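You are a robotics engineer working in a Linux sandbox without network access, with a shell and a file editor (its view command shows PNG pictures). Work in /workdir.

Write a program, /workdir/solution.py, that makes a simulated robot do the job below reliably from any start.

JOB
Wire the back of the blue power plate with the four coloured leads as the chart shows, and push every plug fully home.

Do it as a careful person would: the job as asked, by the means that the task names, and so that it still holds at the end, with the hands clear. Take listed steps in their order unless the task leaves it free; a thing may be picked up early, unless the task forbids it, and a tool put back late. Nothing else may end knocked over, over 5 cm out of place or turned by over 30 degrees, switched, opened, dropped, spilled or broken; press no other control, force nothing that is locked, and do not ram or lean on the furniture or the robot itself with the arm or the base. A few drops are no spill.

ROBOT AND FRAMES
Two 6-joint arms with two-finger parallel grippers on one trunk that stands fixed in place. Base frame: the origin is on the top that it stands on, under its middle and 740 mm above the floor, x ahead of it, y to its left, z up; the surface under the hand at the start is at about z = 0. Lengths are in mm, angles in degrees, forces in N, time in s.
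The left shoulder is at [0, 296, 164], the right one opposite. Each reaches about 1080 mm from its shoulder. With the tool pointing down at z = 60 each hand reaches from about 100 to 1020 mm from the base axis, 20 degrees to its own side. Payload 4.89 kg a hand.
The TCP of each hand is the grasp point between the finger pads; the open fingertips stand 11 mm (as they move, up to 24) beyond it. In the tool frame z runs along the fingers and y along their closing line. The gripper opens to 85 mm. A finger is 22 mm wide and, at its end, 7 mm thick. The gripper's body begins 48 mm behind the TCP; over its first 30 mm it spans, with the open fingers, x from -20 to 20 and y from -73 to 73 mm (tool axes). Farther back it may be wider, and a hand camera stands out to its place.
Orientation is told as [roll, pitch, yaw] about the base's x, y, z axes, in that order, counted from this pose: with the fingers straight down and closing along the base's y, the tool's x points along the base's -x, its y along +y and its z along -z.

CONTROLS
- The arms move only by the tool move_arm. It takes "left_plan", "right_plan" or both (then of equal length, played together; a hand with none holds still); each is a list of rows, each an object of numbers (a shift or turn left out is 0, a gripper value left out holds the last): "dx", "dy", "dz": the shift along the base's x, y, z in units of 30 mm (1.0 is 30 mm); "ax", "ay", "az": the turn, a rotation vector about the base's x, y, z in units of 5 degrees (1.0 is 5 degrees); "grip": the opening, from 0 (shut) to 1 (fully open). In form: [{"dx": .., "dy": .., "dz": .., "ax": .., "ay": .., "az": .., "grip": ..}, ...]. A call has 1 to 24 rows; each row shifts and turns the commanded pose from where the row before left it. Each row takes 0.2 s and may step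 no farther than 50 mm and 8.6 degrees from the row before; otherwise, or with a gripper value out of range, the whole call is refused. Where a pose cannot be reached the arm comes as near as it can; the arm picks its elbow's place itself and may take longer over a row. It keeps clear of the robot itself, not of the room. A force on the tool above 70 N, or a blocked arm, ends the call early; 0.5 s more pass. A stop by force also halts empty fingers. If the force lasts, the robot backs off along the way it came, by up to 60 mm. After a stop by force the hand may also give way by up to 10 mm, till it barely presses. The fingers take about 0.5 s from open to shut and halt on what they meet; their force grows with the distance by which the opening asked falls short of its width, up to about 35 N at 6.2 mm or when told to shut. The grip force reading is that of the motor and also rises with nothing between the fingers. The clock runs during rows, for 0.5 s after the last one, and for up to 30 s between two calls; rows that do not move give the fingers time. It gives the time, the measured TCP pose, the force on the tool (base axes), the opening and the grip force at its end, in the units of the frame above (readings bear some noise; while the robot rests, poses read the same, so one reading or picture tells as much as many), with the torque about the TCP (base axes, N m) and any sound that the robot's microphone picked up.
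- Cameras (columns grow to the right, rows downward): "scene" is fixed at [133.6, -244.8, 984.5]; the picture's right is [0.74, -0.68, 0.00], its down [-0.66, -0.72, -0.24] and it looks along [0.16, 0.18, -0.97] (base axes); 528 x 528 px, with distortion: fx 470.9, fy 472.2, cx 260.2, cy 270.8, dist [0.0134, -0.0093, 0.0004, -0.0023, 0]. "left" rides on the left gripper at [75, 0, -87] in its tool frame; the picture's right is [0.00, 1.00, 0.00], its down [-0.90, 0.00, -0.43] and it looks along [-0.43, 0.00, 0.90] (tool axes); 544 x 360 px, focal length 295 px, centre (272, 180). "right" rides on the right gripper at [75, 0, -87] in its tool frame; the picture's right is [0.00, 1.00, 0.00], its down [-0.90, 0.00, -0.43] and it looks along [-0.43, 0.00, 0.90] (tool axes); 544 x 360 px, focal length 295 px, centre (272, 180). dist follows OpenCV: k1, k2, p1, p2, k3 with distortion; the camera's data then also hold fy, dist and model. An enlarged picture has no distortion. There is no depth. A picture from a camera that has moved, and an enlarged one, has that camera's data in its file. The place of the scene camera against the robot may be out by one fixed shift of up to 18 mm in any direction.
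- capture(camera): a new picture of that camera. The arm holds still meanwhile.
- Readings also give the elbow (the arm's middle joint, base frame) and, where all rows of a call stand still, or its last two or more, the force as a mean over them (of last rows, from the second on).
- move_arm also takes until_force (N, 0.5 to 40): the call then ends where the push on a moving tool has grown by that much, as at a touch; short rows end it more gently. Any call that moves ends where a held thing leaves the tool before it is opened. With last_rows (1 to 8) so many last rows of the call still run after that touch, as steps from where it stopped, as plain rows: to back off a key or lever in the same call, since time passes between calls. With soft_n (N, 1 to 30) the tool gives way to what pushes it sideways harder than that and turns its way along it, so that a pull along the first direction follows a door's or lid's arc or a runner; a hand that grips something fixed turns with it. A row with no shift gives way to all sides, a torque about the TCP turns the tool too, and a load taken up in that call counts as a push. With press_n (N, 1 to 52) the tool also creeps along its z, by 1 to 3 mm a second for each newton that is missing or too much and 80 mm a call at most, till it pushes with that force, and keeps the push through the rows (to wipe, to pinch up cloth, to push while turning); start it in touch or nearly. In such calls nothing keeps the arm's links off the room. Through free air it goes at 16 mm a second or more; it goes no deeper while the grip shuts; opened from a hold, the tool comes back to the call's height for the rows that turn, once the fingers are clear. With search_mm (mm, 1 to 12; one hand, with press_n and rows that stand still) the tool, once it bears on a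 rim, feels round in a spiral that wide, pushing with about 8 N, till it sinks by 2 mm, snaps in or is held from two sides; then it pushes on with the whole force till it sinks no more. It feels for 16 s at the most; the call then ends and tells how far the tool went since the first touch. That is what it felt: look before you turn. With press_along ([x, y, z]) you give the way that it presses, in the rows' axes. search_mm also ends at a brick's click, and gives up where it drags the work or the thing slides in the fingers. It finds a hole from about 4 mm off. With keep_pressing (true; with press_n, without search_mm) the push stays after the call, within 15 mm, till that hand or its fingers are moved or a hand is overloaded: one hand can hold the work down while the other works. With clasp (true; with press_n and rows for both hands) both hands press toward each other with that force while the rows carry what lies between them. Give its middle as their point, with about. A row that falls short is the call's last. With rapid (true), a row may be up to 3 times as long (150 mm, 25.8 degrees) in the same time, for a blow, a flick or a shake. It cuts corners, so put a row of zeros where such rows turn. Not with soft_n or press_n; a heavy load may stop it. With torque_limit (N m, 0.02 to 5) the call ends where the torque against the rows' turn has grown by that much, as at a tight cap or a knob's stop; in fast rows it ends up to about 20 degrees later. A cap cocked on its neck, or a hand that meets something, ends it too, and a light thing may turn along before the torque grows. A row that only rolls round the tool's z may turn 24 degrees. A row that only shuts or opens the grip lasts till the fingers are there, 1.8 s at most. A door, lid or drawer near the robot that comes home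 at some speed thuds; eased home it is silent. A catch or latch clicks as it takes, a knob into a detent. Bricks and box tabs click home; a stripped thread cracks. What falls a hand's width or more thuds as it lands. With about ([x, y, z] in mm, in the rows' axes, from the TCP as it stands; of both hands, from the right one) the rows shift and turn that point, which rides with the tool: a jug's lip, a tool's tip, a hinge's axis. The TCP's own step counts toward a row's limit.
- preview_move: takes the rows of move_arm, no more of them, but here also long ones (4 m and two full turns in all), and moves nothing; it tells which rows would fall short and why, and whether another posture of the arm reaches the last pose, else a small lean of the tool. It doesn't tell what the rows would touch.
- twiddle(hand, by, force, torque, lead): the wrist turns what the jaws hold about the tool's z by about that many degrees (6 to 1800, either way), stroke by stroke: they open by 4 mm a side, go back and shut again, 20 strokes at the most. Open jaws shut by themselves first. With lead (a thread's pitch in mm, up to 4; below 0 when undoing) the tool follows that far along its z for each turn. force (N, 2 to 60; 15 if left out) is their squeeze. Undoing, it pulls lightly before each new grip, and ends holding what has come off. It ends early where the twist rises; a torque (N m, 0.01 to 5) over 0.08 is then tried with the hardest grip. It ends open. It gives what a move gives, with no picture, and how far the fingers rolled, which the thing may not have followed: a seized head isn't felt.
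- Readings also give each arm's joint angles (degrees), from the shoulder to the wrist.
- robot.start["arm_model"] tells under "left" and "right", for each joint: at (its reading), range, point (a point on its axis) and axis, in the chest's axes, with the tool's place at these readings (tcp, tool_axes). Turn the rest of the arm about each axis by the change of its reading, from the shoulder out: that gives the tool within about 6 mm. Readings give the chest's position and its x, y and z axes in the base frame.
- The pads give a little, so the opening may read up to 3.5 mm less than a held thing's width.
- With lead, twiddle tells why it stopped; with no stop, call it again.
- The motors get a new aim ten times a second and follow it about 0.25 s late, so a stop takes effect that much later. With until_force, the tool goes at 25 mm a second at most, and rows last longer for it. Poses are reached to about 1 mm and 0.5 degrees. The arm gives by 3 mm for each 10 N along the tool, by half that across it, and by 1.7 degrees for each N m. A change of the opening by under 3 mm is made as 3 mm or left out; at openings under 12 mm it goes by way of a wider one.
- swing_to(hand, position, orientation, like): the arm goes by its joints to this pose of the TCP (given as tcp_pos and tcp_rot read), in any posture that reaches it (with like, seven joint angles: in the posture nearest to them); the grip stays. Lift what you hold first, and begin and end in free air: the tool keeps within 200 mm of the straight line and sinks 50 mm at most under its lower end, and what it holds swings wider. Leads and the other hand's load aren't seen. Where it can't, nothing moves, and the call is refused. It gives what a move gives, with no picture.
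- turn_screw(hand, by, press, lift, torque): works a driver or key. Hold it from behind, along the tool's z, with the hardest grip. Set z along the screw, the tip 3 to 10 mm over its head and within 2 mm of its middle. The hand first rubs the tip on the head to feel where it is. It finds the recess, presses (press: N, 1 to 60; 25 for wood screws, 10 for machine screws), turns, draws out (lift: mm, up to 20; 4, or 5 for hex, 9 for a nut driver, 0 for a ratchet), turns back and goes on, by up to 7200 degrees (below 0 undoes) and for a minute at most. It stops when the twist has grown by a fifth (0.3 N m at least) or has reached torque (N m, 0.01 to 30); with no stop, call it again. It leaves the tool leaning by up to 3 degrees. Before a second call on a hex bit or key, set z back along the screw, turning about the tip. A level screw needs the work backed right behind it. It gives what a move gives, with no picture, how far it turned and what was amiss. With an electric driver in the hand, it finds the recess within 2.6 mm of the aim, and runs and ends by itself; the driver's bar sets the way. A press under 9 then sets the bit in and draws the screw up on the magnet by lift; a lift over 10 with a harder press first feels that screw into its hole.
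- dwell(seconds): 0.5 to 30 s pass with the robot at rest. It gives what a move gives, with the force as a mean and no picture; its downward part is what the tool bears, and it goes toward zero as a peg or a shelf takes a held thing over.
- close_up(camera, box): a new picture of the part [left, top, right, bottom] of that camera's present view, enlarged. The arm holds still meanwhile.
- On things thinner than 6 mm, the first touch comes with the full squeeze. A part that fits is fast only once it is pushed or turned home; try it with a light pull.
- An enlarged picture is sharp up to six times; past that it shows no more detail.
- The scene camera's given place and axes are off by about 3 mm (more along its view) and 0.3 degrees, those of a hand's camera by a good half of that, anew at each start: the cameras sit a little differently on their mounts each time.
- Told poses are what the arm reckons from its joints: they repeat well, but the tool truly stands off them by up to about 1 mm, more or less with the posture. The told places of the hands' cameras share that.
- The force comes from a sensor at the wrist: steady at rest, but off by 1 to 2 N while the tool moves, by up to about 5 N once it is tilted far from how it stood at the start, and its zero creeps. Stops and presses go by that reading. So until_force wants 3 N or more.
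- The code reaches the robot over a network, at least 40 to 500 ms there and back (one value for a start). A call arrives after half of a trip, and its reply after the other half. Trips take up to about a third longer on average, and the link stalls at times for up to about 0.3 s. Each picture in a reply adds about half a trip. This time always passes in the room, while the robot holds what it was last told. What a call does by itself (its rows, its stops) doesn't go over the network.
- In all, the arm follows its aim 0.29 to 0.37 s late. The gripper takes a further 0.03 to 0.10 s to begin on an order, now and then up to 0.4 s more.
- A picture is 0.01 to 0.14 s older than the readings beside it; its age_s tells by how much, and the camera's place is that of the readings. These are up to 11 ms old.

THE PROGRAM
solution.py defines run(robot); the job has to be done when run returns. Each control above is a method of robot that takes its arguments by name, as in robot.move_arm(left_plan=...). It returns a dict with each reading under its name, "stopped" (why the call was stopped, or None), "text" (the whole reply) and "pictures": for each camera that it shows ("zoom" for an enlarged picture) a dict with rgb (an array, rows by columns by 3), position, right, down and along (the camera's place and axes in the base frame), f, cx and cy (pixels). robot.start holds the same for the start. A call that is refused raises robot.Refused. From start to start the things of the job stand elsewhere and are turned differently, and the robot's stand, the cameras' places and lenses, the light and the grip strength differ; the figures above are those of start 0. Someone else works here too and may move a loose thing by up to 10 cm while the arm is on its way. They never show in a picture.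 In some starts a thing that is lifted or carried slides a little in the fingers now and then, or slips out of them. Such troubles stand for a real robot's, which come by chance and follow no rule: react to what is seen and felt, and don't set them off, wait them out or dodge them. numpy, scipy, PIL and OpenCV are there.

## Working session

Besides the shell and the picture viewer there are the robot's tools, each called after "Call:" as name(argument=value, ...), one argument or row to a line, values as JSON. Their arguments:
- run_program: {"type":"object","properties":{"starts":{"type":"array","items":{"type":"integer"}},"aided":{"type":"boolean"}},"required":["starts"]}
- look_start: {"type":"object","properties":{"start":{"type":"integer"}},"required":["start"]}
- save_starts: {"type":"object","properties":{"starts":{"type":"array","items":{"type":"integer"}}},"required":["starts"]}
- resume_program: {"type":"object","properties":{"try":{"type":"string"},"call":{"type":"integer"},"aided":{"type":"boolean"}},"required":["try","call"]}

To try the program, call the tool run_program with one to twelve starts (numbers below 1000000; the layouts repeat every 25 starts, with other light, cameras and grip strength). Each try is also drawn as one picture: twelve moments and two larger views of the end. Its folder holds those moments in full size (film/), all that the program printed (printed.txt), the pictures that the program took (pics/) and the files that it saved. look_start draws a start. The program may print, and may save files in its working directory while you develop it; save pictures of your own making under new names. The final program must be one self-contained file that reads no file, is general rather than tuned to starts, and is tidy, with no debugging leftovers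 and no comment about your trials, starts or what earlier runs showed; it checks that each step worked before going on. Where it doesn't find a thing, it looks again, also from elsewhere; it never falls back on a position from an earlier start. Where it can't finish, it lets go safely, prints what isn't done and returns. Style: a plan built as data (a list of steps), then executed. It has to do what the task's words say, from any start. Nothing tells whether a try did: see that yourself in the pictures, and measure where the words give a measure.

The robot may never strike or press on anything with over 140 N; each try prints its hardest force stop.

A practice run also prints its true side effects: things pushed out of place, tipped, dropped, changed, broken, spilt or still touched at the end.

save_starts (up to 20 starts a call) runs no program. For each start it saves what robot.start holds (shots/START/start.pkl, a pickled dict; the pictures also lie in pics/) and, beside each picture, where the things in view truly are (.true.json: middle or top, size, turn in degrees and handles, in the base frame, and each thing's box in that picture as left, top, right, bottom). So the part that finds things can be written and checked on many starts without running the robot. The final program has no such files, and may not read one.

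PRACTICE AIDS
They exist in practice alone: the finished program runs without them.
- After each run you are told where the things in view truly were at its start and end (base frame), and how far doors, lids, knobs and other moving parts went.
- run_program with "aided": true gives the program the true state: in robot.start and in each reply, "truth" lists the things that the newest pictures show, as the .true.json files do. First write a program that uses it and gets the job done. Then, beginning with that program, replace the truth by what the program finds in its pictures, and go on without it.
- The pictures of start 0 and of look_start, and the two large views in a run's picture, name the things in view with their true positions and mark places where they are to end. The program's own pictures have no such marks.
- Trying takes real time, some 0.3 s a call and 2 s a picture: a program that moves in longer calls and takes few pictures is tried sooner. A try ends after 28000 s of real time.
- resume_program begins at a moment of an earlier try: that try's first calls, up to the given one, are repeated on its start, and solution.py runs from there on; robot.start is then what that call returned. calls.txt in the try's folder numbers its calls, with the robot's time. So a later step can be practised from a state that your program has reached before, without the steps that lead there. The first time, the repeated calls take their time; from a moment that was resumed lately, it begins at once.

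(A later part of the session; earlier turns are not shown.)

```bash
cd /workdir/dev; wc -l m*.py; cat m1_geom.py m2_arm.py
```

```text
  137 m1_geom.py
   61 m2_arm.py
  112 m3_view.py
  182 m4_plug.py
  281 m5_hand.py
   85 m6_plate.py
  195 m7_survey.py
   98 m80_rig.py
  122 m81_plan.py
  473 m90_job.py
 1746 total
import functools
import itertools
from collections import namedtuple

import cv2
import numpy as np
from scipy import ndimage
from scipy.optimize import least_squares
from scipy.sparse.csgraph import connected_components
from scipy.spatial import cKDTree
from scipy.spatial.distance import cdist
from scipy.spatial.transform import Rotation

# ---------------------------------------------------------------- geometry
# A pose is a 4x4 matrix; lengths are in mm, angles in degrees.

UP = np.array([0.0, 0.0, 1.0])
TOOL_DOWN = np.diag([-1.0, 1.0, -1.0])
HANDS = ("left", "right")


def unit(v):
    v = np.asarray(v, float)
    return v / np.maximum(np.linalg.norm(v, axis=-1, keepdims=True), 1e-12)


def heading(angle):
    return np.array([np.cos(np.radians(angle)), np.sin(np.radians(angle)), 0.0])


def turn(rotvec):
    return Rotation.from_rotvec(np.radians(np.asarray(rotvec, float))).as_matrix()


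def turn_between(start, end):
    """The rotation vector (base axes) that takes one pose's axes to the other's."""
    return np.degrees(Rotation.from_matrix(end[:3, :3] @ start[:3, :3].T).as_rotvec())


def pose(position=(0, 0, 0), axes=np.eye(3)):
    matrix = np.eye(4)
    matrix[:3, :3], matrix[:3, 3] = axes, position
    return matrix


def axes_from(z, towards_x):
    z = unit(z)
    x = unit(towards_x - z * (z @ towards_x))
    return np.column_stack([x, np.cross(z, x), z])


def inverse(matrix):
    return pose(-matrix[:3, :3].T @ matrix[:3, 3], matrix[:3, :3].T)


def apply(matrix, points):
    return np.asarray(points, float) @ matrix[:3, :3].T + matrix[:3, 3]


def shifted(matrix, shift):
    return pose(matrix[:3, 3] + shift, matrix[:3, :3])


def distance(a, b):
    return float(np.linalg.norm(np.subtract(a, b)))


def blend(start, end, part):
    return pose(start[:3, 3] + part * (end[:3, 3] - start[:3, 3]),
                turn(part * turn_between(start, end)) @ start[:3, :3])


def wrap(angle):
    return (angle + 180.0) % 360.0 - 180.0


def ramp(value, low, high):
    return np.clip((value - low) / (high - low), 0.0, 1.0)


def angle_between(a, b):
    return float(np.degrees(np.arccos(np.clip(unit(a) @ unit(b), -1, 1))))


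def bearing(v):
    return float(np.degrees(np.arctan2(v[1], v[0])))


def turn_onto(a, b):
    """The shortest rotation that takes one direction to another."""
    return turn(unit(np.cross(a, b) + 1e-9) * angle_between(a, b))


def turned_about(matrix, point, rotation):
    return pose(point - rotation @ point, rotation) @ matrix


def raised(matrix, level):
    return shifted(matrix, UP * max(0, level - matrix[2, 3]))


def upright(tcp):
    """The tool pose with the fingers turned straight down."""
    return turned_about(tcp, tcp[:3, 3], turn_onto(tcp[:3, 2], -UP))


def lattice(xs, ys, zs):
    return np.stack(np.meshgrid(xs, ys, zs, indexing="ij"), axis=-1).astype(float)


def box_corners(low, high):
    return lattice(*zip(low, high)).reshape(-1, 3)


def box_skin(low, high, spacing):
    points = lattice(*(np.linspace(a, b, 1 + int(np.ceil(abs(b - a) / spacing))) for a, b in zip(low, high)))
    skin = np.ones(points.shape[:3], bool)
    skin[1:-1, 1:-1, 1:-1] = False
    return points[skin]


def gap_to_segment(points, start, end):
    along = np.clip((points - start) @ (end - start) / max(1e-6, (end - start) @ (end - start)), 0, 1)
    return np.linalg.norm(points - start - np.multiply.outer(along, end - start), axis=-1)


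def subdivide(path, shift, angle):
    """The poses after the first one of a path, in steps of at most this shift and angle."""
    steps = []
    for start, end in zip(path, path[1:]):
        count = 1 + int(max(distance(start[:3, 3], end[:3, 3]) / shift, np.linalg.norm(turn_between(start, end)) / angle))
        steps += [blend(start, end, (k + 1) / count) for k in range(count)]
    return steps


BALL = unit(box_skin((-1, -1, -1), (1, 1, 1), 1))


# ---------------------------------------------------------------- arm kinematics

class Arm:
    """One arm in its elbow-up posture, measured from the robot's own arm model."""

    def __init__(self, model, chest):
        point, axis = np.array(model["point"]) + chest, np.array(model["axis"])
        self.base = point[0]
        self.side = float(np.sign(axis[0][2]))
        across = axis[1] * self.side
        self.upper = np.linalg.norm(np.cross(point[3] - point[1], across))
        self.fore = np.linalg.norm(np.cross(point[4] - point[3], across))
        self.offset = float((point[5] - point[0]) @ across)
        self.wrist = abs(float((point[6] - point[5]) @ axis[5]))
        self.tool = abs(float((np.array(model["tcp"]) + chest - point[5]) @ axis[6]))
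        self.limits = np.delete(np.array(model["range"]), 2, axis=0)

    def joints(self, tcp):
        """The six joint angles for a tool pose, or None where it is out of reach."""
        x, z = tcp[:3, 0], tcp[:3, 2]
        centre = tcp[:3, 3] - self.tool * z - self.base
        radius = np.hypot(centre[0], centre[1])
        if radius < self.offset + 25:
            return None
        swing = np.arctan2(centre[1], centre[0]) - self.side * np.arcsin(self.offset / radius)
        out = np.array([np.cos(swing), np.sin(swing), 0.0])
        left = np.array([-out[1], out[0], 0.0])
        lean = float(z @ left)
        if abs(lean) > 0.97:
            return None
        link = (out * -z[2] + UP * (z @ out)) / np.sqrt(1 - lean ** 2)
        reach, rise = (centre - self.wrist * link) @ out, (centre - self.wrist * link)[2]
        bend = (reach ** 2 + rise ** 2 - self.upper ** 2 - self.fore ** 2) / (2 * self.upper * self.fore)
        if abs(bend) > 1:
            return None
        elbow = np.arccos(bend)
        shoulder = np.arctan2(reach, rise) - np.arctan2(self.fore * np.sin(elbow), self.upper + self.fore * bend)
        pitch = shoulder + elbow + np.arctan2(link[2], link @ out)
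        roll = np.arctan2(x @ np.cross(z, link), -x @ link)
        return np.degrees([self.side * swing, shoulder, elbow, pitch,
                           np.pi / 2 - self.side * np.arcsin(lean), -self.side * roll])

    def links(self, joints):
        """The tool pose and the corners of the arm's chain for these joint angles."""
        swing, shoulder, elbow, pitch, lean, roll = np.radians(joints)
        out = np.array([np.cos(self.side * swing), np.sin(self.side * swing), 0.0])
        left = np.array([-out[1], out[0], 0.0])
        inward = self.side * left
        upper = self.upper * (np.sin(shoulder) * out + np.cos(shoulder) * UP)
        fore = self.fore * (np.sin(shoulder + elbow) * out + np.cos(shoulder + elbow) * UP)
        slope = pitch - shoulder - elbow
        link = np.cos(slope) * out + np.sin(slope) * UP
        z = np.sin(lean) * (np.sin(slope) * out - np.cos(slope) * UP) + np.cos(lean) * inward
        x = -np.cos(roll) * link - self.side * np.sin(roll) * np.cross(z, link)
        wrist = self.base + upper + fore
        centre = wrist + self.offset * inward + self.wrist * link
        corners = np.array([self.base, self.base + self.offset * inward, self.base + upper + self.offset * inward,
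                            self.base + upper, wrist, wrist + self.offset * inward, centre])
        return pose(centre + self.tool * z, np.column_stack([x, np.cross(z, x), z])), corners
```

```bash
cd /workdir/dev; cat m5_hand.py
```

```text
# ---------------------------------------------------------------- hands

OPEN = 85.0


class Setback(Exception):
    """A step did not work out."""


def finger_reach(opening):
    """How far the fingertips stand beyond the TCP."""
    return 24.0 - 57.0 + np.sqrt(57.0 ** 2 - (opening / 2 - 5.6) ** 2)


def finger_boxes(opening):
    """Boxes around the finger on the tool's +y side, from the pad back to the palm."""
    tip, gap = finger_reach(opening), opening / 2
    return np.array([[(-11, gap, tip - 38), (11, gap + 7.3, tip)],
                     [(-8, gap + 6, tip - 40), (8, gap + 13.5, tip - 6)],
                     [(-14, gap - 2, tip - 50), (14, gap + 26, tip - 37)],
                     [(-15, gap - 2, tip - 64), (15, gap + 38, tip - 47)],
                     [(-19, min(gap, 12), -90), (19, 62, -39 if opening < 45 else -46)],
                     [(-19, min(gap, 12), -90), (19, 74, -52)]])


@functools.cache
def hand_skin(opening):
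    """Points on the hand's surface in the tool frame, with room to spare that grows away from the fingertips."""
    finger = np.vstack([box_skin(low - spare, high + spare, 8)
                        for (low, high), spare in zip(finger_boxes(opening), (0.8, 1.2, 3, 3, 4, 4))])
    camera = apply(pose((75, 0, -87), turn([0, -25.5, 0])), box_skin((-30, -29, -34), (30, 29, 7), 10))
    return np.vstack([finger, finger * [1, -1, 1], camera, box_skin((-64, -23, -135), (-30, 23, -73), 10),
                      box_skin((-40, -40, -130), (40, 40, -75), 12), box_skin((35, -25, -132), (95, 25, -100), 12)])


def cord_price(tcp, opening, cords):
    """A price for the cord points that lie against or between the fingers at this pose."""
    x, y, z = apply(inverse(tcp), cords).T
    back = finger_reach(opening) - z
    depth = np.min([back, np.interp(back, (37, 47, 95, 100), (11, 19, 20, 42)) - np.abs(x),
                    opening / 2 + np.interp(back, (0, 6, 36, 38, 75), (7, 13, 14, 27, 63)) - np.abs(y)], axis=0)
    return float(ramp(depth, -2.5, 3) @ np.interp(back, (10, 35), (0.4, 0.7)))


class Hand:
    """One arm with its gripper and camera. All hands share one dict of the latest readings."""

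    def __init__(self, robot, name, readings):
        self.robot, self.name, self.readings = robot, name, readings
        self.arm = Arm(readings["arm_model"][name], np.array(readings["chest position"]))
        self.offset = np.eye(4)         # takes the poses that this arm tells into the frame that both share
        self.trim = np.eye(4)           # how the camera truly sits on its mount
        self.cast = np.zeros(2)
        self.aim = self.tcp
        self.lens = readings["pictures"][name]
        self.mount = inverse(self.tcp) @ camera_of(self.lens)

    @property
    def tcp(self):
        axes = Rotation.from_euler("xyz", self.readings[self.name + "_tcp_rot"], degrees=True).as_matrix()
        return self.offset @ pose(self.readings[self.name + "_tcp_pos"], axes @ TOOL_DOWN)

    @property
    def joints(self):
        return np.delete(self.readings[self.name + "_joint angles"], 2)

    @property
    def opening(self):
        return self.readings[self.name + "_opening"]

    def rows(self, poses):
        return [dict(zip(("dx", "dy", "dz", "ax", "ay", "az"),
                         map(float, np.concatenate([(end[:3, 3] - start[:3, 3]) / 30, turn_between(start, end) / 5]))))
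                for start, end in zip([self.aim] + poses, poses)]

    def send(self, rows, **options):
        reply = self.robot.move_arm(**{self.name + "_plan": rows}, **options)
        self.readings.update(reply)
        trace_move(self, rows, options, reply)  #D
        return reply

    def follow(self, path, pace=1.0, opening=None, **options):
        """Move through the poses of a path. Returns whether the hand got to its end."""
        steps = subdivide([self.aim] + path, 47 * pace, 8.2 * pace) + [path[-1]]
        if pace > 1:
            options["rapid"] = True
        for first in range(0, len(steps), 24):
            poses = steps[first:first + 24]
            rows = self.rows(poses)
            if opening is not None:
                rows[0]["grip"] = opening / OPEN
            stopped = self.send(rows, **options)["stopped"]
            if stopped or distance(self.tcp[:3, 3], poses[-1][:3, 3]) > 6 * max(pace, 1):
                self.aim = self.tcp
                return False
            self.aim = poses[-1]
        return True

    def creep(self, target, force):
        """Move gently and exactly to a pose close by, unless the push on the tool grows by this force."""
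        for _ in range(2):
            if not self.follow([target @ inverse(self.tcp) @ self.aim], 0.2, until_force=force):
                return False
            if distance(apply(self.tcp, 30 * UP), apply(target, 30 * UP)) < 0.6:
                break
        return True

    def can_reach(self, path):
        """Ask the robot itself whether the arm can go along a path."""
        picks = np.unique(np.linspace(len(path) - 1, 0, 24).round().astype(int))
        try:
            reply = self.robot.preview_move(**{self.name + "_plan": self.rows([path[k] for k in picks])})
        except self.robot.Refused:
            return False
        if "every row is in reach" not in reply["text"]: note("PREVIEW", reply["text"])  #D
        return "every row is in reach" in reply["text"]

    def grip(self, opening):
        self.send([{"grip": opening / OPEN}])
        return self.opening

    def picture(self, point=None, width=None):
        """A view from the hand's camera, enlarged to so many mm around a point if one is given."""
        if point is None:
            shot = self.robot.capture(camera=self.name)["pictures"][self.name]
        else:
            whole = View(self.lens["rgb"], self.tcp @ self.mount @ self.trim, self.lens["f"], (self.lens["cx"], self.lens["cy"]))
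            size = np.array(whole.hidden.shape[::-1], float)
            half = size / 2 * np.clip(width * whole.scale(point) / size[1], 1 / 6, 1)
            middle = np.clip(whole.project(point), half, size - half)
            box = [float(edge) for edge in (*(middle - half), *(middle + half))]
            shot = self.robot.close_up(camera=self.name, box=box)["pictures"]["zoom"]
        camera = self.offset @ camera_of(shot) @ self.trim
        view = View(shot["rgb"], camera, shot["f"], (shot["cx"] - 0.5, shot["cy"] - 0.5), self.cast)
        for (low, high), side in itertools.product(finger_boxes(self.opening), (-1, 1)):
            view.paint(view.hidden, apply(self.tcp, box_corners(low - 0.7, high + 0.7) * [1, side, 1]))
        trace_view(self, view, shot)  #D
        return view


# ---------------------------------------------------------------- keeping clear

TALL, LOW = 275.0, 85.0         # heights allowed for standing sheets and for other things on the bench
SIDE_LIMIT = 670.0              # the arms stay to the right of this y
REST_JOINTS = {"left": (-22, 8, 70, 78, 90, -22), "right": (-80, 8, 70, 78, 90, -50)}
TRUNK = np.array([(0, 0, 20, 52), (0, 0, 60, 52), (35, 0, 100, 38), (-60, 0, 100, 45)]
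                 + [(14 - 0.21 * z, 0, z, 30) for z in range(120, 1000, 40)], float)


def arm_spheres(arm, joints):
    """Spheres (x, y, z, radius) around an arm: its shoulder, its long links, its wrist and its hand."""
    tcp, (base, shoulder, elbow, forearm, wrist, knuckle, centre) = arm.links(joints)
    inward, link = unit(shoulder - base), unit(centre - knuckle)

    def tube(start, end, radius, count):
        return np.column_stack([start + np.outer(np.arange(count) / (count - 1), end - start), np.full(count, radius)])

    hand = np.array([(0, 0, 5, 25), (0, 35, -55, 38), (0, -35, -55, 38), (-10, 0, -105, 48), (79, 0, -100, 30)], float)
    hand[:, :3] = apply(tcp, hand[:, :3])
    return (np.vstack([tube(base - 130 * UP, base + 10 * UP, 68, 4), tube(base + 50 * inward, shoulder + 10 * inward, 64, 3)]),
            np.vstack([tube(shoulder, elbow, 52, 10)[2:], tube(elbow + 10 * inward, forearm, 62, 4), tube(forearm, wrist, 42, 10)[:-2]]),
            np.vstack([tube(forearm, wrist, 42, 10)[-2:], tube(wrist - 15 * inward, knuckle, 43, 5),
                       tube(knuckle - 15 * link, centre, 43, 4), tube(centre - 15 * tcp[:3, 2], centre + 100 * tcp[:3, 2], 43, 4)]),
            hand)


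class Room:
    """The heights of the things on the bench, and the ways around them for the hand at work."""

    CELL, CORNER = 2.0, np.array([-400.0, -1300.0])

    def __init__(self, hands):
        self.hands = hands
        self.cells = lattice(self.CORNER[0] + self.CELL * np.arange(750), self.CORNER[1] + self.CELL * np.arange(1100), [0])[:, :, 0]
        self.ground = np.where(self.cells[..., 0] > 380, TALL, LOW)
        self.bench = self.ground
        self.rests = {hand: hand.arm.links(REST_JOINTS[hand.name])[0] for hand in hands}
        self.others = {hand: np.vstack(arm_spheres(other.arm, REST_JOINTS[other.name])) for hand, other in zip(hands, hands[::-1])}

    def height(self, points, heights=None):
        index = np.rint((np.asarray(points)[..., :2] - self.CORNER) / self.CELL).astype(int)
        index = np.clip(index, 0, np.array(self.ground.shape) - 1)
        return (self.ground if heights is None else heights)[index[..., 0], index[..., 1]]

    def add_box(self, frame, low, high):
        corners = apply(frame, box_corners(low, high))
        outline = cv2.convexHull(np.rint(8 * (corners[:, 1::-1] - self.CORNER[::-1]) / self.CELL).astype(np.int32))
        inside = cv2.fillConvexPoly(np.zeros(self.ground.shape, np.uint8), outline, 1, shift=3) > 0
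        self.ground[inside] = np.maximum(self.ground[inside], corners[:, 2].max())

    def set_bench(self, heights, boxes):
        """Set what stays where it is: a map of heights, and boxes on top of it."""
        self.bench = heights
        self.set_things(boxes)
        self.bench = self.ground

    def without_patch(self, point):
        """The map of what stays, less the small patch of it, if any, that covers this point."""
        patches = cv2.connectedComponents((self.bench > 0).astype(np.uint8))[1]
        patch = patches == self.height(point, patches)
        return np.where(patch, 0, self.bench) if patch.sum() * self.CELL ** 2 < 7000 else self.bench

    def set_things(self, boxes):
        """Replace the loose things on the bench by these boxes."""
        self.ground = self.bench.copy()
        for box in boxes:
            self.add_box(*box)

    def margins(self, hand, joints, tcp, opening):
        """By how much (mm or degrees) a posture keeps each of its limits; the hand's own comes first."""
        skin = apply(tcp, hand_skin(round(opening)))
        yield max(-9.0, (skin[:, 2] - self.height(skin)).min())
        limits = hand.arm.limits
        yield min((joints - limits[:, 0]).min() - 6, (limits[:, 1] - joints).min() - 6,
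                  joints[2] - 22, 155 - joints[2], 68 - abs(joints[4] - 90))
        shoulder, links, wrist, palm = arm_spheres(hand.arm, joints)
        moving = np.vstack([links, wrist])
        skin = (moving[:, None, :3] + (moving[:, None, 3:] + 14) * BALL).reshape(-1, 3)
        yield (skin[:, 2] - self.height(skin)).min()
        yield SIDE_LIMIT - max(skin[:, 1].max(), palm[:, 1].max() + 40)
        whole = np.vstack([moving, palm])
        for mine, theirs, spare in ((whole, self.others[hand], 55), (whole, TRUNK, 25), (palm, np.vstack([shoulder, links]), 10),
                                    (wrist, np.vstack([shoulder, links[:8]]), 10)):
            yield (cdist(mine[:, :3], theirs[:, :3]) - mine[:, 3:] - theirs[:, 3]).min() - spare

    def posture(self, hand, tcp, opening):
        """The joint angles for a pose, or None if the arm cannot stand there clear of everything."""
        joints = hand.arm.joints(tcp)
        return None if joints is None or any(margin < 0 for margin in self.margins(hand, joints, tcp, opening)) else joints

    def passable(self, hand, path, opening):
        """Whether a path is clear. If it begins too close to something, it must not come any closer."""
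        last = hand.arm.joints(path[0])
        if last is None:
            return False
        least = [0 if margin >= 0 else margin - 0.5 for margin in self.margins(hand, last, path[0], opening)]
        for step in subdivide(path, 22, 7):
            joints = hand.arm.joints(step)
            if joints is None or np.abs(joints - last).max() > 40:
                return False
            for k, margin in enumerate(self.margins(hand, joints, step, opening)):
                if margin < least[k]:
                    return False
                least[k] = min(0, max(least[k], margin - 0.5))
            last = joints
        return True

    def body(self, hand, joints):
        """Spheres around those parts of the robot that can block the view of a hand's camera."""
        return np.vstack([TRUNK, self.others[hand], *arm_spheres(hand.arm, joints)[:2]])

    def in_sight(self, hand, joints, eye, point):
        spheres = self.body(hand, joints)
        line = point + np.outer(np.linspace(0.15, 1, 30), eye - point)
        return bool(np.all(gap_to_segment(spheres[:, :3], eye, point) > spheres[:, 3] + 18) and np.all(line[:, 2] > self.height(line)))

    def route(self, hand, start, end, opening):
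        """A clear path between two poses, as direct as may be; None if there is none."""
        for level, straighten in itertools.product((150, 260, 360), (False, True)):
            rise, sink = ([tcp, raised(tcp, 150), upright(raised(tcp, level))] if straighten else [tcp, raised(tcp, level)]
                          for tcp in (start, end))
            sink.reverse()
            swing = joint_path(hand.arm, rise[-1], sink[0])
            if swing and self.passable(hand, rise + swing + sink, opening):
                return without_repeats(rise + swing + sink)
        return None


def joint_path(arm, start, end):
    """Poses from one pose to another with the joints turning evenly; empty if one is out of reach."""
    first, last = arm.joints(start), arm.joints(end)
    if first is None or last is None:
        return []
    count = 1 + int(np.abs(last - first).max() / 14)
    return [arm.links(first + (last - first) * (k + 1) / count)[0] for k in range(count)]


def without_repeats(path):
    return [end for start, end in zip(path, path[1:]) if not np.allclose(start, end, atol=1e-3)] or path[-1:]
```

```bash
cd /workdir/dev; cat m80_rig.py m81_plan.py
```

```text
# ---------------------------------------------------------------- travelling and looking

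class Rig:
    """The robot as a whole: one hand works, travels and looks while the other rests."""

    def __init__(self, robot):
        readings = dict(robot.start)
        self.robot, self.hands = robot, [Hand(robot, name, readings) for name in HANDS]
        self.room, self.hand = Room(self.hands), None

    def clear_start(self):
        for hand in self.hands:
            high = shifted(hand.aim, UP * max(0, 420 - hand.aim[2, 3]))
            hand.follow([high, high] + joint_path(hand.arm, high, self.room.rests[hand]), 1.5)

    def travel(self, hand, target, opening=OPEN):
        """Bring an empty hand to a pose, after the other one has gone to rest. Returns whether it got there."""
        if self.hand not in (None, hand) and not self.rest():
            return False
        self.hand = hand
        path = self.room.route(hand, hand.aim, target, opening)
        if path is None and hand.aim[2, 3] < 300:
            self.rise(hand)
            path = self.room.route(hand, hand.aim, target, opening)
        return path is not None and hand.follow(with_pauses(hand.aim, path), 2.0, opening)

    def rise(self, hand):
        """Draw a hand up and away from wherever it is."""
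        ways = [hand.aim @ pose(-40 * UP), shifted(hand.aim, 40 * UP)]
        clear = [way for way in ways if self.room.posture(hand, way, hand.opening) is not None]
        hand.follow((clear or ways)[-1:], 0.6)
        higher = shifted(hand.aim, 80 * UP)
        if self.room.passable(hand, [hand.aim, higher], hand.opening):
            hand.follow([higher])

    def rest(self):
        done = self.hand is None or any(self.travel(self.hand, self.room.rests[self.hand]) for _ in range(2))
        self.hand = None if done else self.hand
        return done

    def viewpoints(self, hand, point, span, cost):
        """Clear poses that aim the camera at a point, the handiest first. cost(ray, yaw) rates each outlook."""
        now, options = hand.arm.joints(hand.aim), []
        rays = [turn(tilt * heading(a)) @ -UP for tilt, step in ((0, 360), (14, 60), (28, 30), (42, 30), (55, 30))
                for a in range(0, 360, step)]
        for ray, yaw, stretch in itertools.product(rays, range(-180, 180, 30), (1, 1.35, 1.8)):
            price = cost(ray, yaw) + 4 * (stretch - 1)
            if price < 12:
                tcp = pose(point - span * stretch * ray, axes_from(ray, heading(yaw + 90))) @ inverse(hand.mount)
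                joints = hand.arm.joints(tcp)
                if joints is not None:
                    options.append((price + (0 if now is None else np.linalg.norm(joints - now) / 200), tcp))
        for price, tcp in sorted(options, key=lambda option: option[0]):
            joints = self.room.posture(hand, tcp, OPEN)
            if joints is not None and tcp[2, 3] > 125 and self.room.in_sight(hand, joints, (tcp @ hand.mount)[:3, 3], point):
                yield price, tcp

    def look(self, hands, point, span, cost, width=None):
        """A picture of a point from about this far away, by whichever of these hands is best placed; or None."""
        options = [(price + 1.5 * (hand is not self.hand), hand, tcp) for hand in hands
                   for price, tcp in itertools.islice(self.viewpoints(hand, point, span, cost), 3)]
        for _, hand, tcp in sorted(options, key=lambda option: option[0]):
            if self.travel(hand, tcp):
                return self.picture(hand, None if width is None else point, width)
        return None

    def picture(self, hand, point=None, width=None):
        view = hand.picture(point, width)
        view.hide_spheres(self.room.body(hand, hand.joints))
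        return view

    def look_around(self, hands, point, span, width):
        """Up to three pictures of a point: from above and from two sides."""
        views, rays = [], []

        def cost(ray, _):
            price = abs(angle_between(ray, -UP) - (28 if rays else 0)) / 10
            price += sum(max(0, 26 - angle_between(ray, other)) / 2 for other in rays)
            return price + (25 * max(0, 0.18 - abs(np.linalg.det([ray, *rays]))) if len(rays) == 2 else 0)

        for _ in range(3):
            view = self.look(hands, point, span, cost, width)
            if view is not None:
                views.append(view)
                rays.append(unit(point - view.camera[:3, 3]))
        return views


def with_pauses(start, path):
    """The path with a halt at each sharp corner, so that the arm does not cut it."""
    result = []
    for before, here, after in zip([start] + path, path, path[1:] + path[-1:]):
        inward, outward = here[:3, 3] - before[:3, 3], after[:3, 3] - here[:3, 3]
        sharp = here is not after and np.linalg.norm(inward) > 5 and angle_between(inward, outward) > 40
        result += [here] * (1 + sharp)
    return result


# ---------------------------------------------------------------- ways to hold and carry a plug

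Grip = namedtuple("Grip", "tool closing width slant price")     # tool: the tool's pose in the plug's frame
Pick = namedtuple("Pick", "price hand grip tcp")
PLAY = 9.0                  # how much wider than the plug the fingers stand when they come and go
STANDOFF = 22.0             # how far they come and go along their own length
HOVER = 24.0                # how far over its seat a plug is checked before it goes in
PLUG_BOXES = [(-BODY - 1, BODY + 1), ((BOOT_X - 3, 7, -3.5), (BOOT_X + 3, 15, 3.5))]


def list_grips():
    """Every way to hold a plug by two opposite faces with the fingers clear of its boot."""
    grips = []
    for closing, other, step in ((1, 2, 7.5), (2, 1, 15.0)):
        width, (pin, beside) = 2 * BODY[closing], np.eye(3)[[0, other]]
        face = lattice(*(np.arange(0.25 - half, half, 0.5) if k != closing else [0] for k, half in enumerate(BODY))).reshape(-1, 3)
        for slant in np.arange(-180, 180, step):
            along, across = (heading(a)[0] * pin + heading(a)[1] * beside for a in (slant, slant + 90))
            if closing == 1:
                gap = BOOT_RADIUS + 1.5
                tips = [(BOOT_X * along[0] - gap, aside) for aside in (-5, -2.5, 0, 2.5, 5)]
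                tips += [(2.5, BOOT_X * across[0] + side * (11 + gap)) for side in (-1, 1)]
            else:
                tips = itertools.product((-1, 3), (-5, 0, 5))
            for (depth, aside), side in itertools.product(tips, (-1, 1)):
                area = np.sum((face @ along < depth) & (np.abs(face @ across - aside) < 11)) / 4
                if area > 17:
                    tool = pose((depth - finger_reach(width)) * along + aside * across, axes_from(along, side * across))
                    grips.append(Grip(tool, closing, width, abs(slant), max(0, 29 - area) / 6 - area / 150 + min(abs(aside), 5) / 10))
    return grips


GRIPS = list_grips()
SEATING_GRIPS = [grip for grip in GRIPS if grip.slant < 70]
EASY_GRIPS = [grip for grip in SEATING_GRIPS if grip.closing == 1 and 35 < grip.slant < 65 and grip.price < 0.7]


def slant_price(grip):
    """A price for how low over the plate a grip brings the hand."""
    return ramp(grip.slant, 35, 0) * 0.3 + (max(0, grip.slant - 35) / 20) ** 2


def strain(joints):
    """A price that grows as an arm nears the ends of its range."""
    return 2 * (ramp(joints[2], 138, 155) + ramp(joints[2], 45, 22) + ramp(abs(joints[4] - 90), 48, 68) + ramp(abs(joints[5]), 150, 170))


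def approach_price(room, hand, tcp, width):
    """The price of bringing open fingers to a pose and drawing them back from it; None if they would touch something."""
    joints = room.posture(hand, shifted(tcp, -1.2 * UP), width + PLAY)
    if joints is None or any(room.posture(hand, tcp @ pose(-part * STANDOFF * UP), width + PLAY) is None for part in (0.4, 1)):
        return None
    skin = apply(tcp, hand_skin(round(width + PLAY)))
    tight = sum(np.any(skin[:, 2] < room.height(skin + 3 * heading(a))) for a in range(0, 360, 90))
    return strain(joints) + min(tight, 2)


def list_picks(room, hands, frame, grips, cost):
    """The clear ways to take hold of a plug at a pose, roughly cheapest first. cost(hand, grip, tcp) rates each."""
    options = []
    for closing in (1, 2):
        axis = frame[:3, closing]
        lean = angle_between(axis, axis * [1, 1, 0])
        for levelled in {0} | {min(lean, most) for most in (12, 25) if 3 < lean < 70}:
            aimed = turned_about(frame, frame[:3, 3], turn(levelled * unit(np.cross(axis, axis * [1, 1, 0]))))
            for grip in grips:
                tcp = aimed @ grip.tool
                if grip.closing == closing and tcp[2, 2] < -0.3:
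                    options += [Pick(cost(hand, grip, tcp) + grip.price + (levelled / 14) ** 2, hand, grip, tcp) for hand in hands]
    for pick in sorted(options, key=lambda pick: pick.price):
        extra = approach_price(room, pick.hand, pick.tcp, pick.grip.width)
        if extra is not None:
            yield pick._replace(price=pick.price + extra)


def seat_frame(plate, terminal, angle):
    """The pose of a plug that is home in a terminal, with its boot at this angle to the plate's length."""
    return plate @ pose(TERMINALS[terminal] + BODY[0] * UP, np.column_stack([-UP, heading(angle), heading(angle - 90)]))


def list_seats(plate, terminal, taken):
    """The poses for a plug in a terminal, each with a price that is low where the cord leads away from the others."""
    hole, seats = TERMINALS[terminal], []
    for angle in range(0, 360, 15):
        way = heading(angle)
        crowding = sum(ramp(gap_to_segment(other, hole, hole + 55 * way), 30, 8) * (2 if name in taken else 5)
                       for name, other in TERMINALS.items() if name != terminal)
        seats.append((crowding + 2 * (1 - way[1] * cord_side(terminal)), seat_frame(plate, terminal, angle)))
    return seats


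def cord_side(terminal):
    """On which side of the plate the slack of a terminal's lead is to lie."""
    return -1 if TERMINALS[terminal][1] < 0 else 1


def lying_tool(grip, spot, angle):
    """The tool pose that holds a plug just over the bench at a spot, flat if it can be, with its boot at this bearing."""
    flat = min((pose(axes=turn([flip, 0, 0])) @ grip.tool for flip in (0, 180)), key=lambda tcp: tcp[2, 2])
    tcp = flat if flat[2, 2] < -0.55 else upright(flat)
    frame = tcp @ inverse(grip.tool)
    tcp = pose(spot * [1, 1, 0], turn((angle - bearing(frame[:, 1])) * UP)) @ shifted(tcp, -frame[:3, 3])
    plug = apply(tcp @ inverse(grip.tool), np.vstack(list(PARTS.values())))
    return shifted(tcp, (2.0 - min(plug[:, 2].min(), apply(tcp, hand_skin(round(grip.width)))[:, 2].min())) * UP)


def carry_path(room, hand, start, end, width, detours=((),)):
    """A low, clear path for a hand with a plug, by way of the first of the detours that works; or None."""
    for level, detour, extra_turn in itertools.product((130, 165, 210), detours, (0, 360)):
        rise, sink = ([tcp, raised(tcp, min(level, tcp[2, 3] + 60)), upright(raised(tcp, level))] for tcp in (start, end))
        stops = np.array([rise[-1][:3, 3], *([x, y, level] for x, y, _ in detour), sink[-1][:3, 3]])
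        run = np.cumsum(np.append(0, np.linalg.norm(np.diff(stops, axis=0), axis=1) + 1))
        swing = wrap(bearing(sink[-1][:, 0]) - bearing(rise[-1][:, 0]))
        swing -= np.sign(swing) * extra_turn
        across = [pose([np.interp(at, run, stops[:, k]) for k in range(3)], turn(swing * at / run[-1] * UP) @ rise[-1][:3, :3])
                  for at in np.unique(np.append(run, np.linspace(0, run[-1], 4)))]
        path = rise + across + sink[::-1]
        if room.passable(hand, path, width):
            return without_repeats(path)
    return None
```

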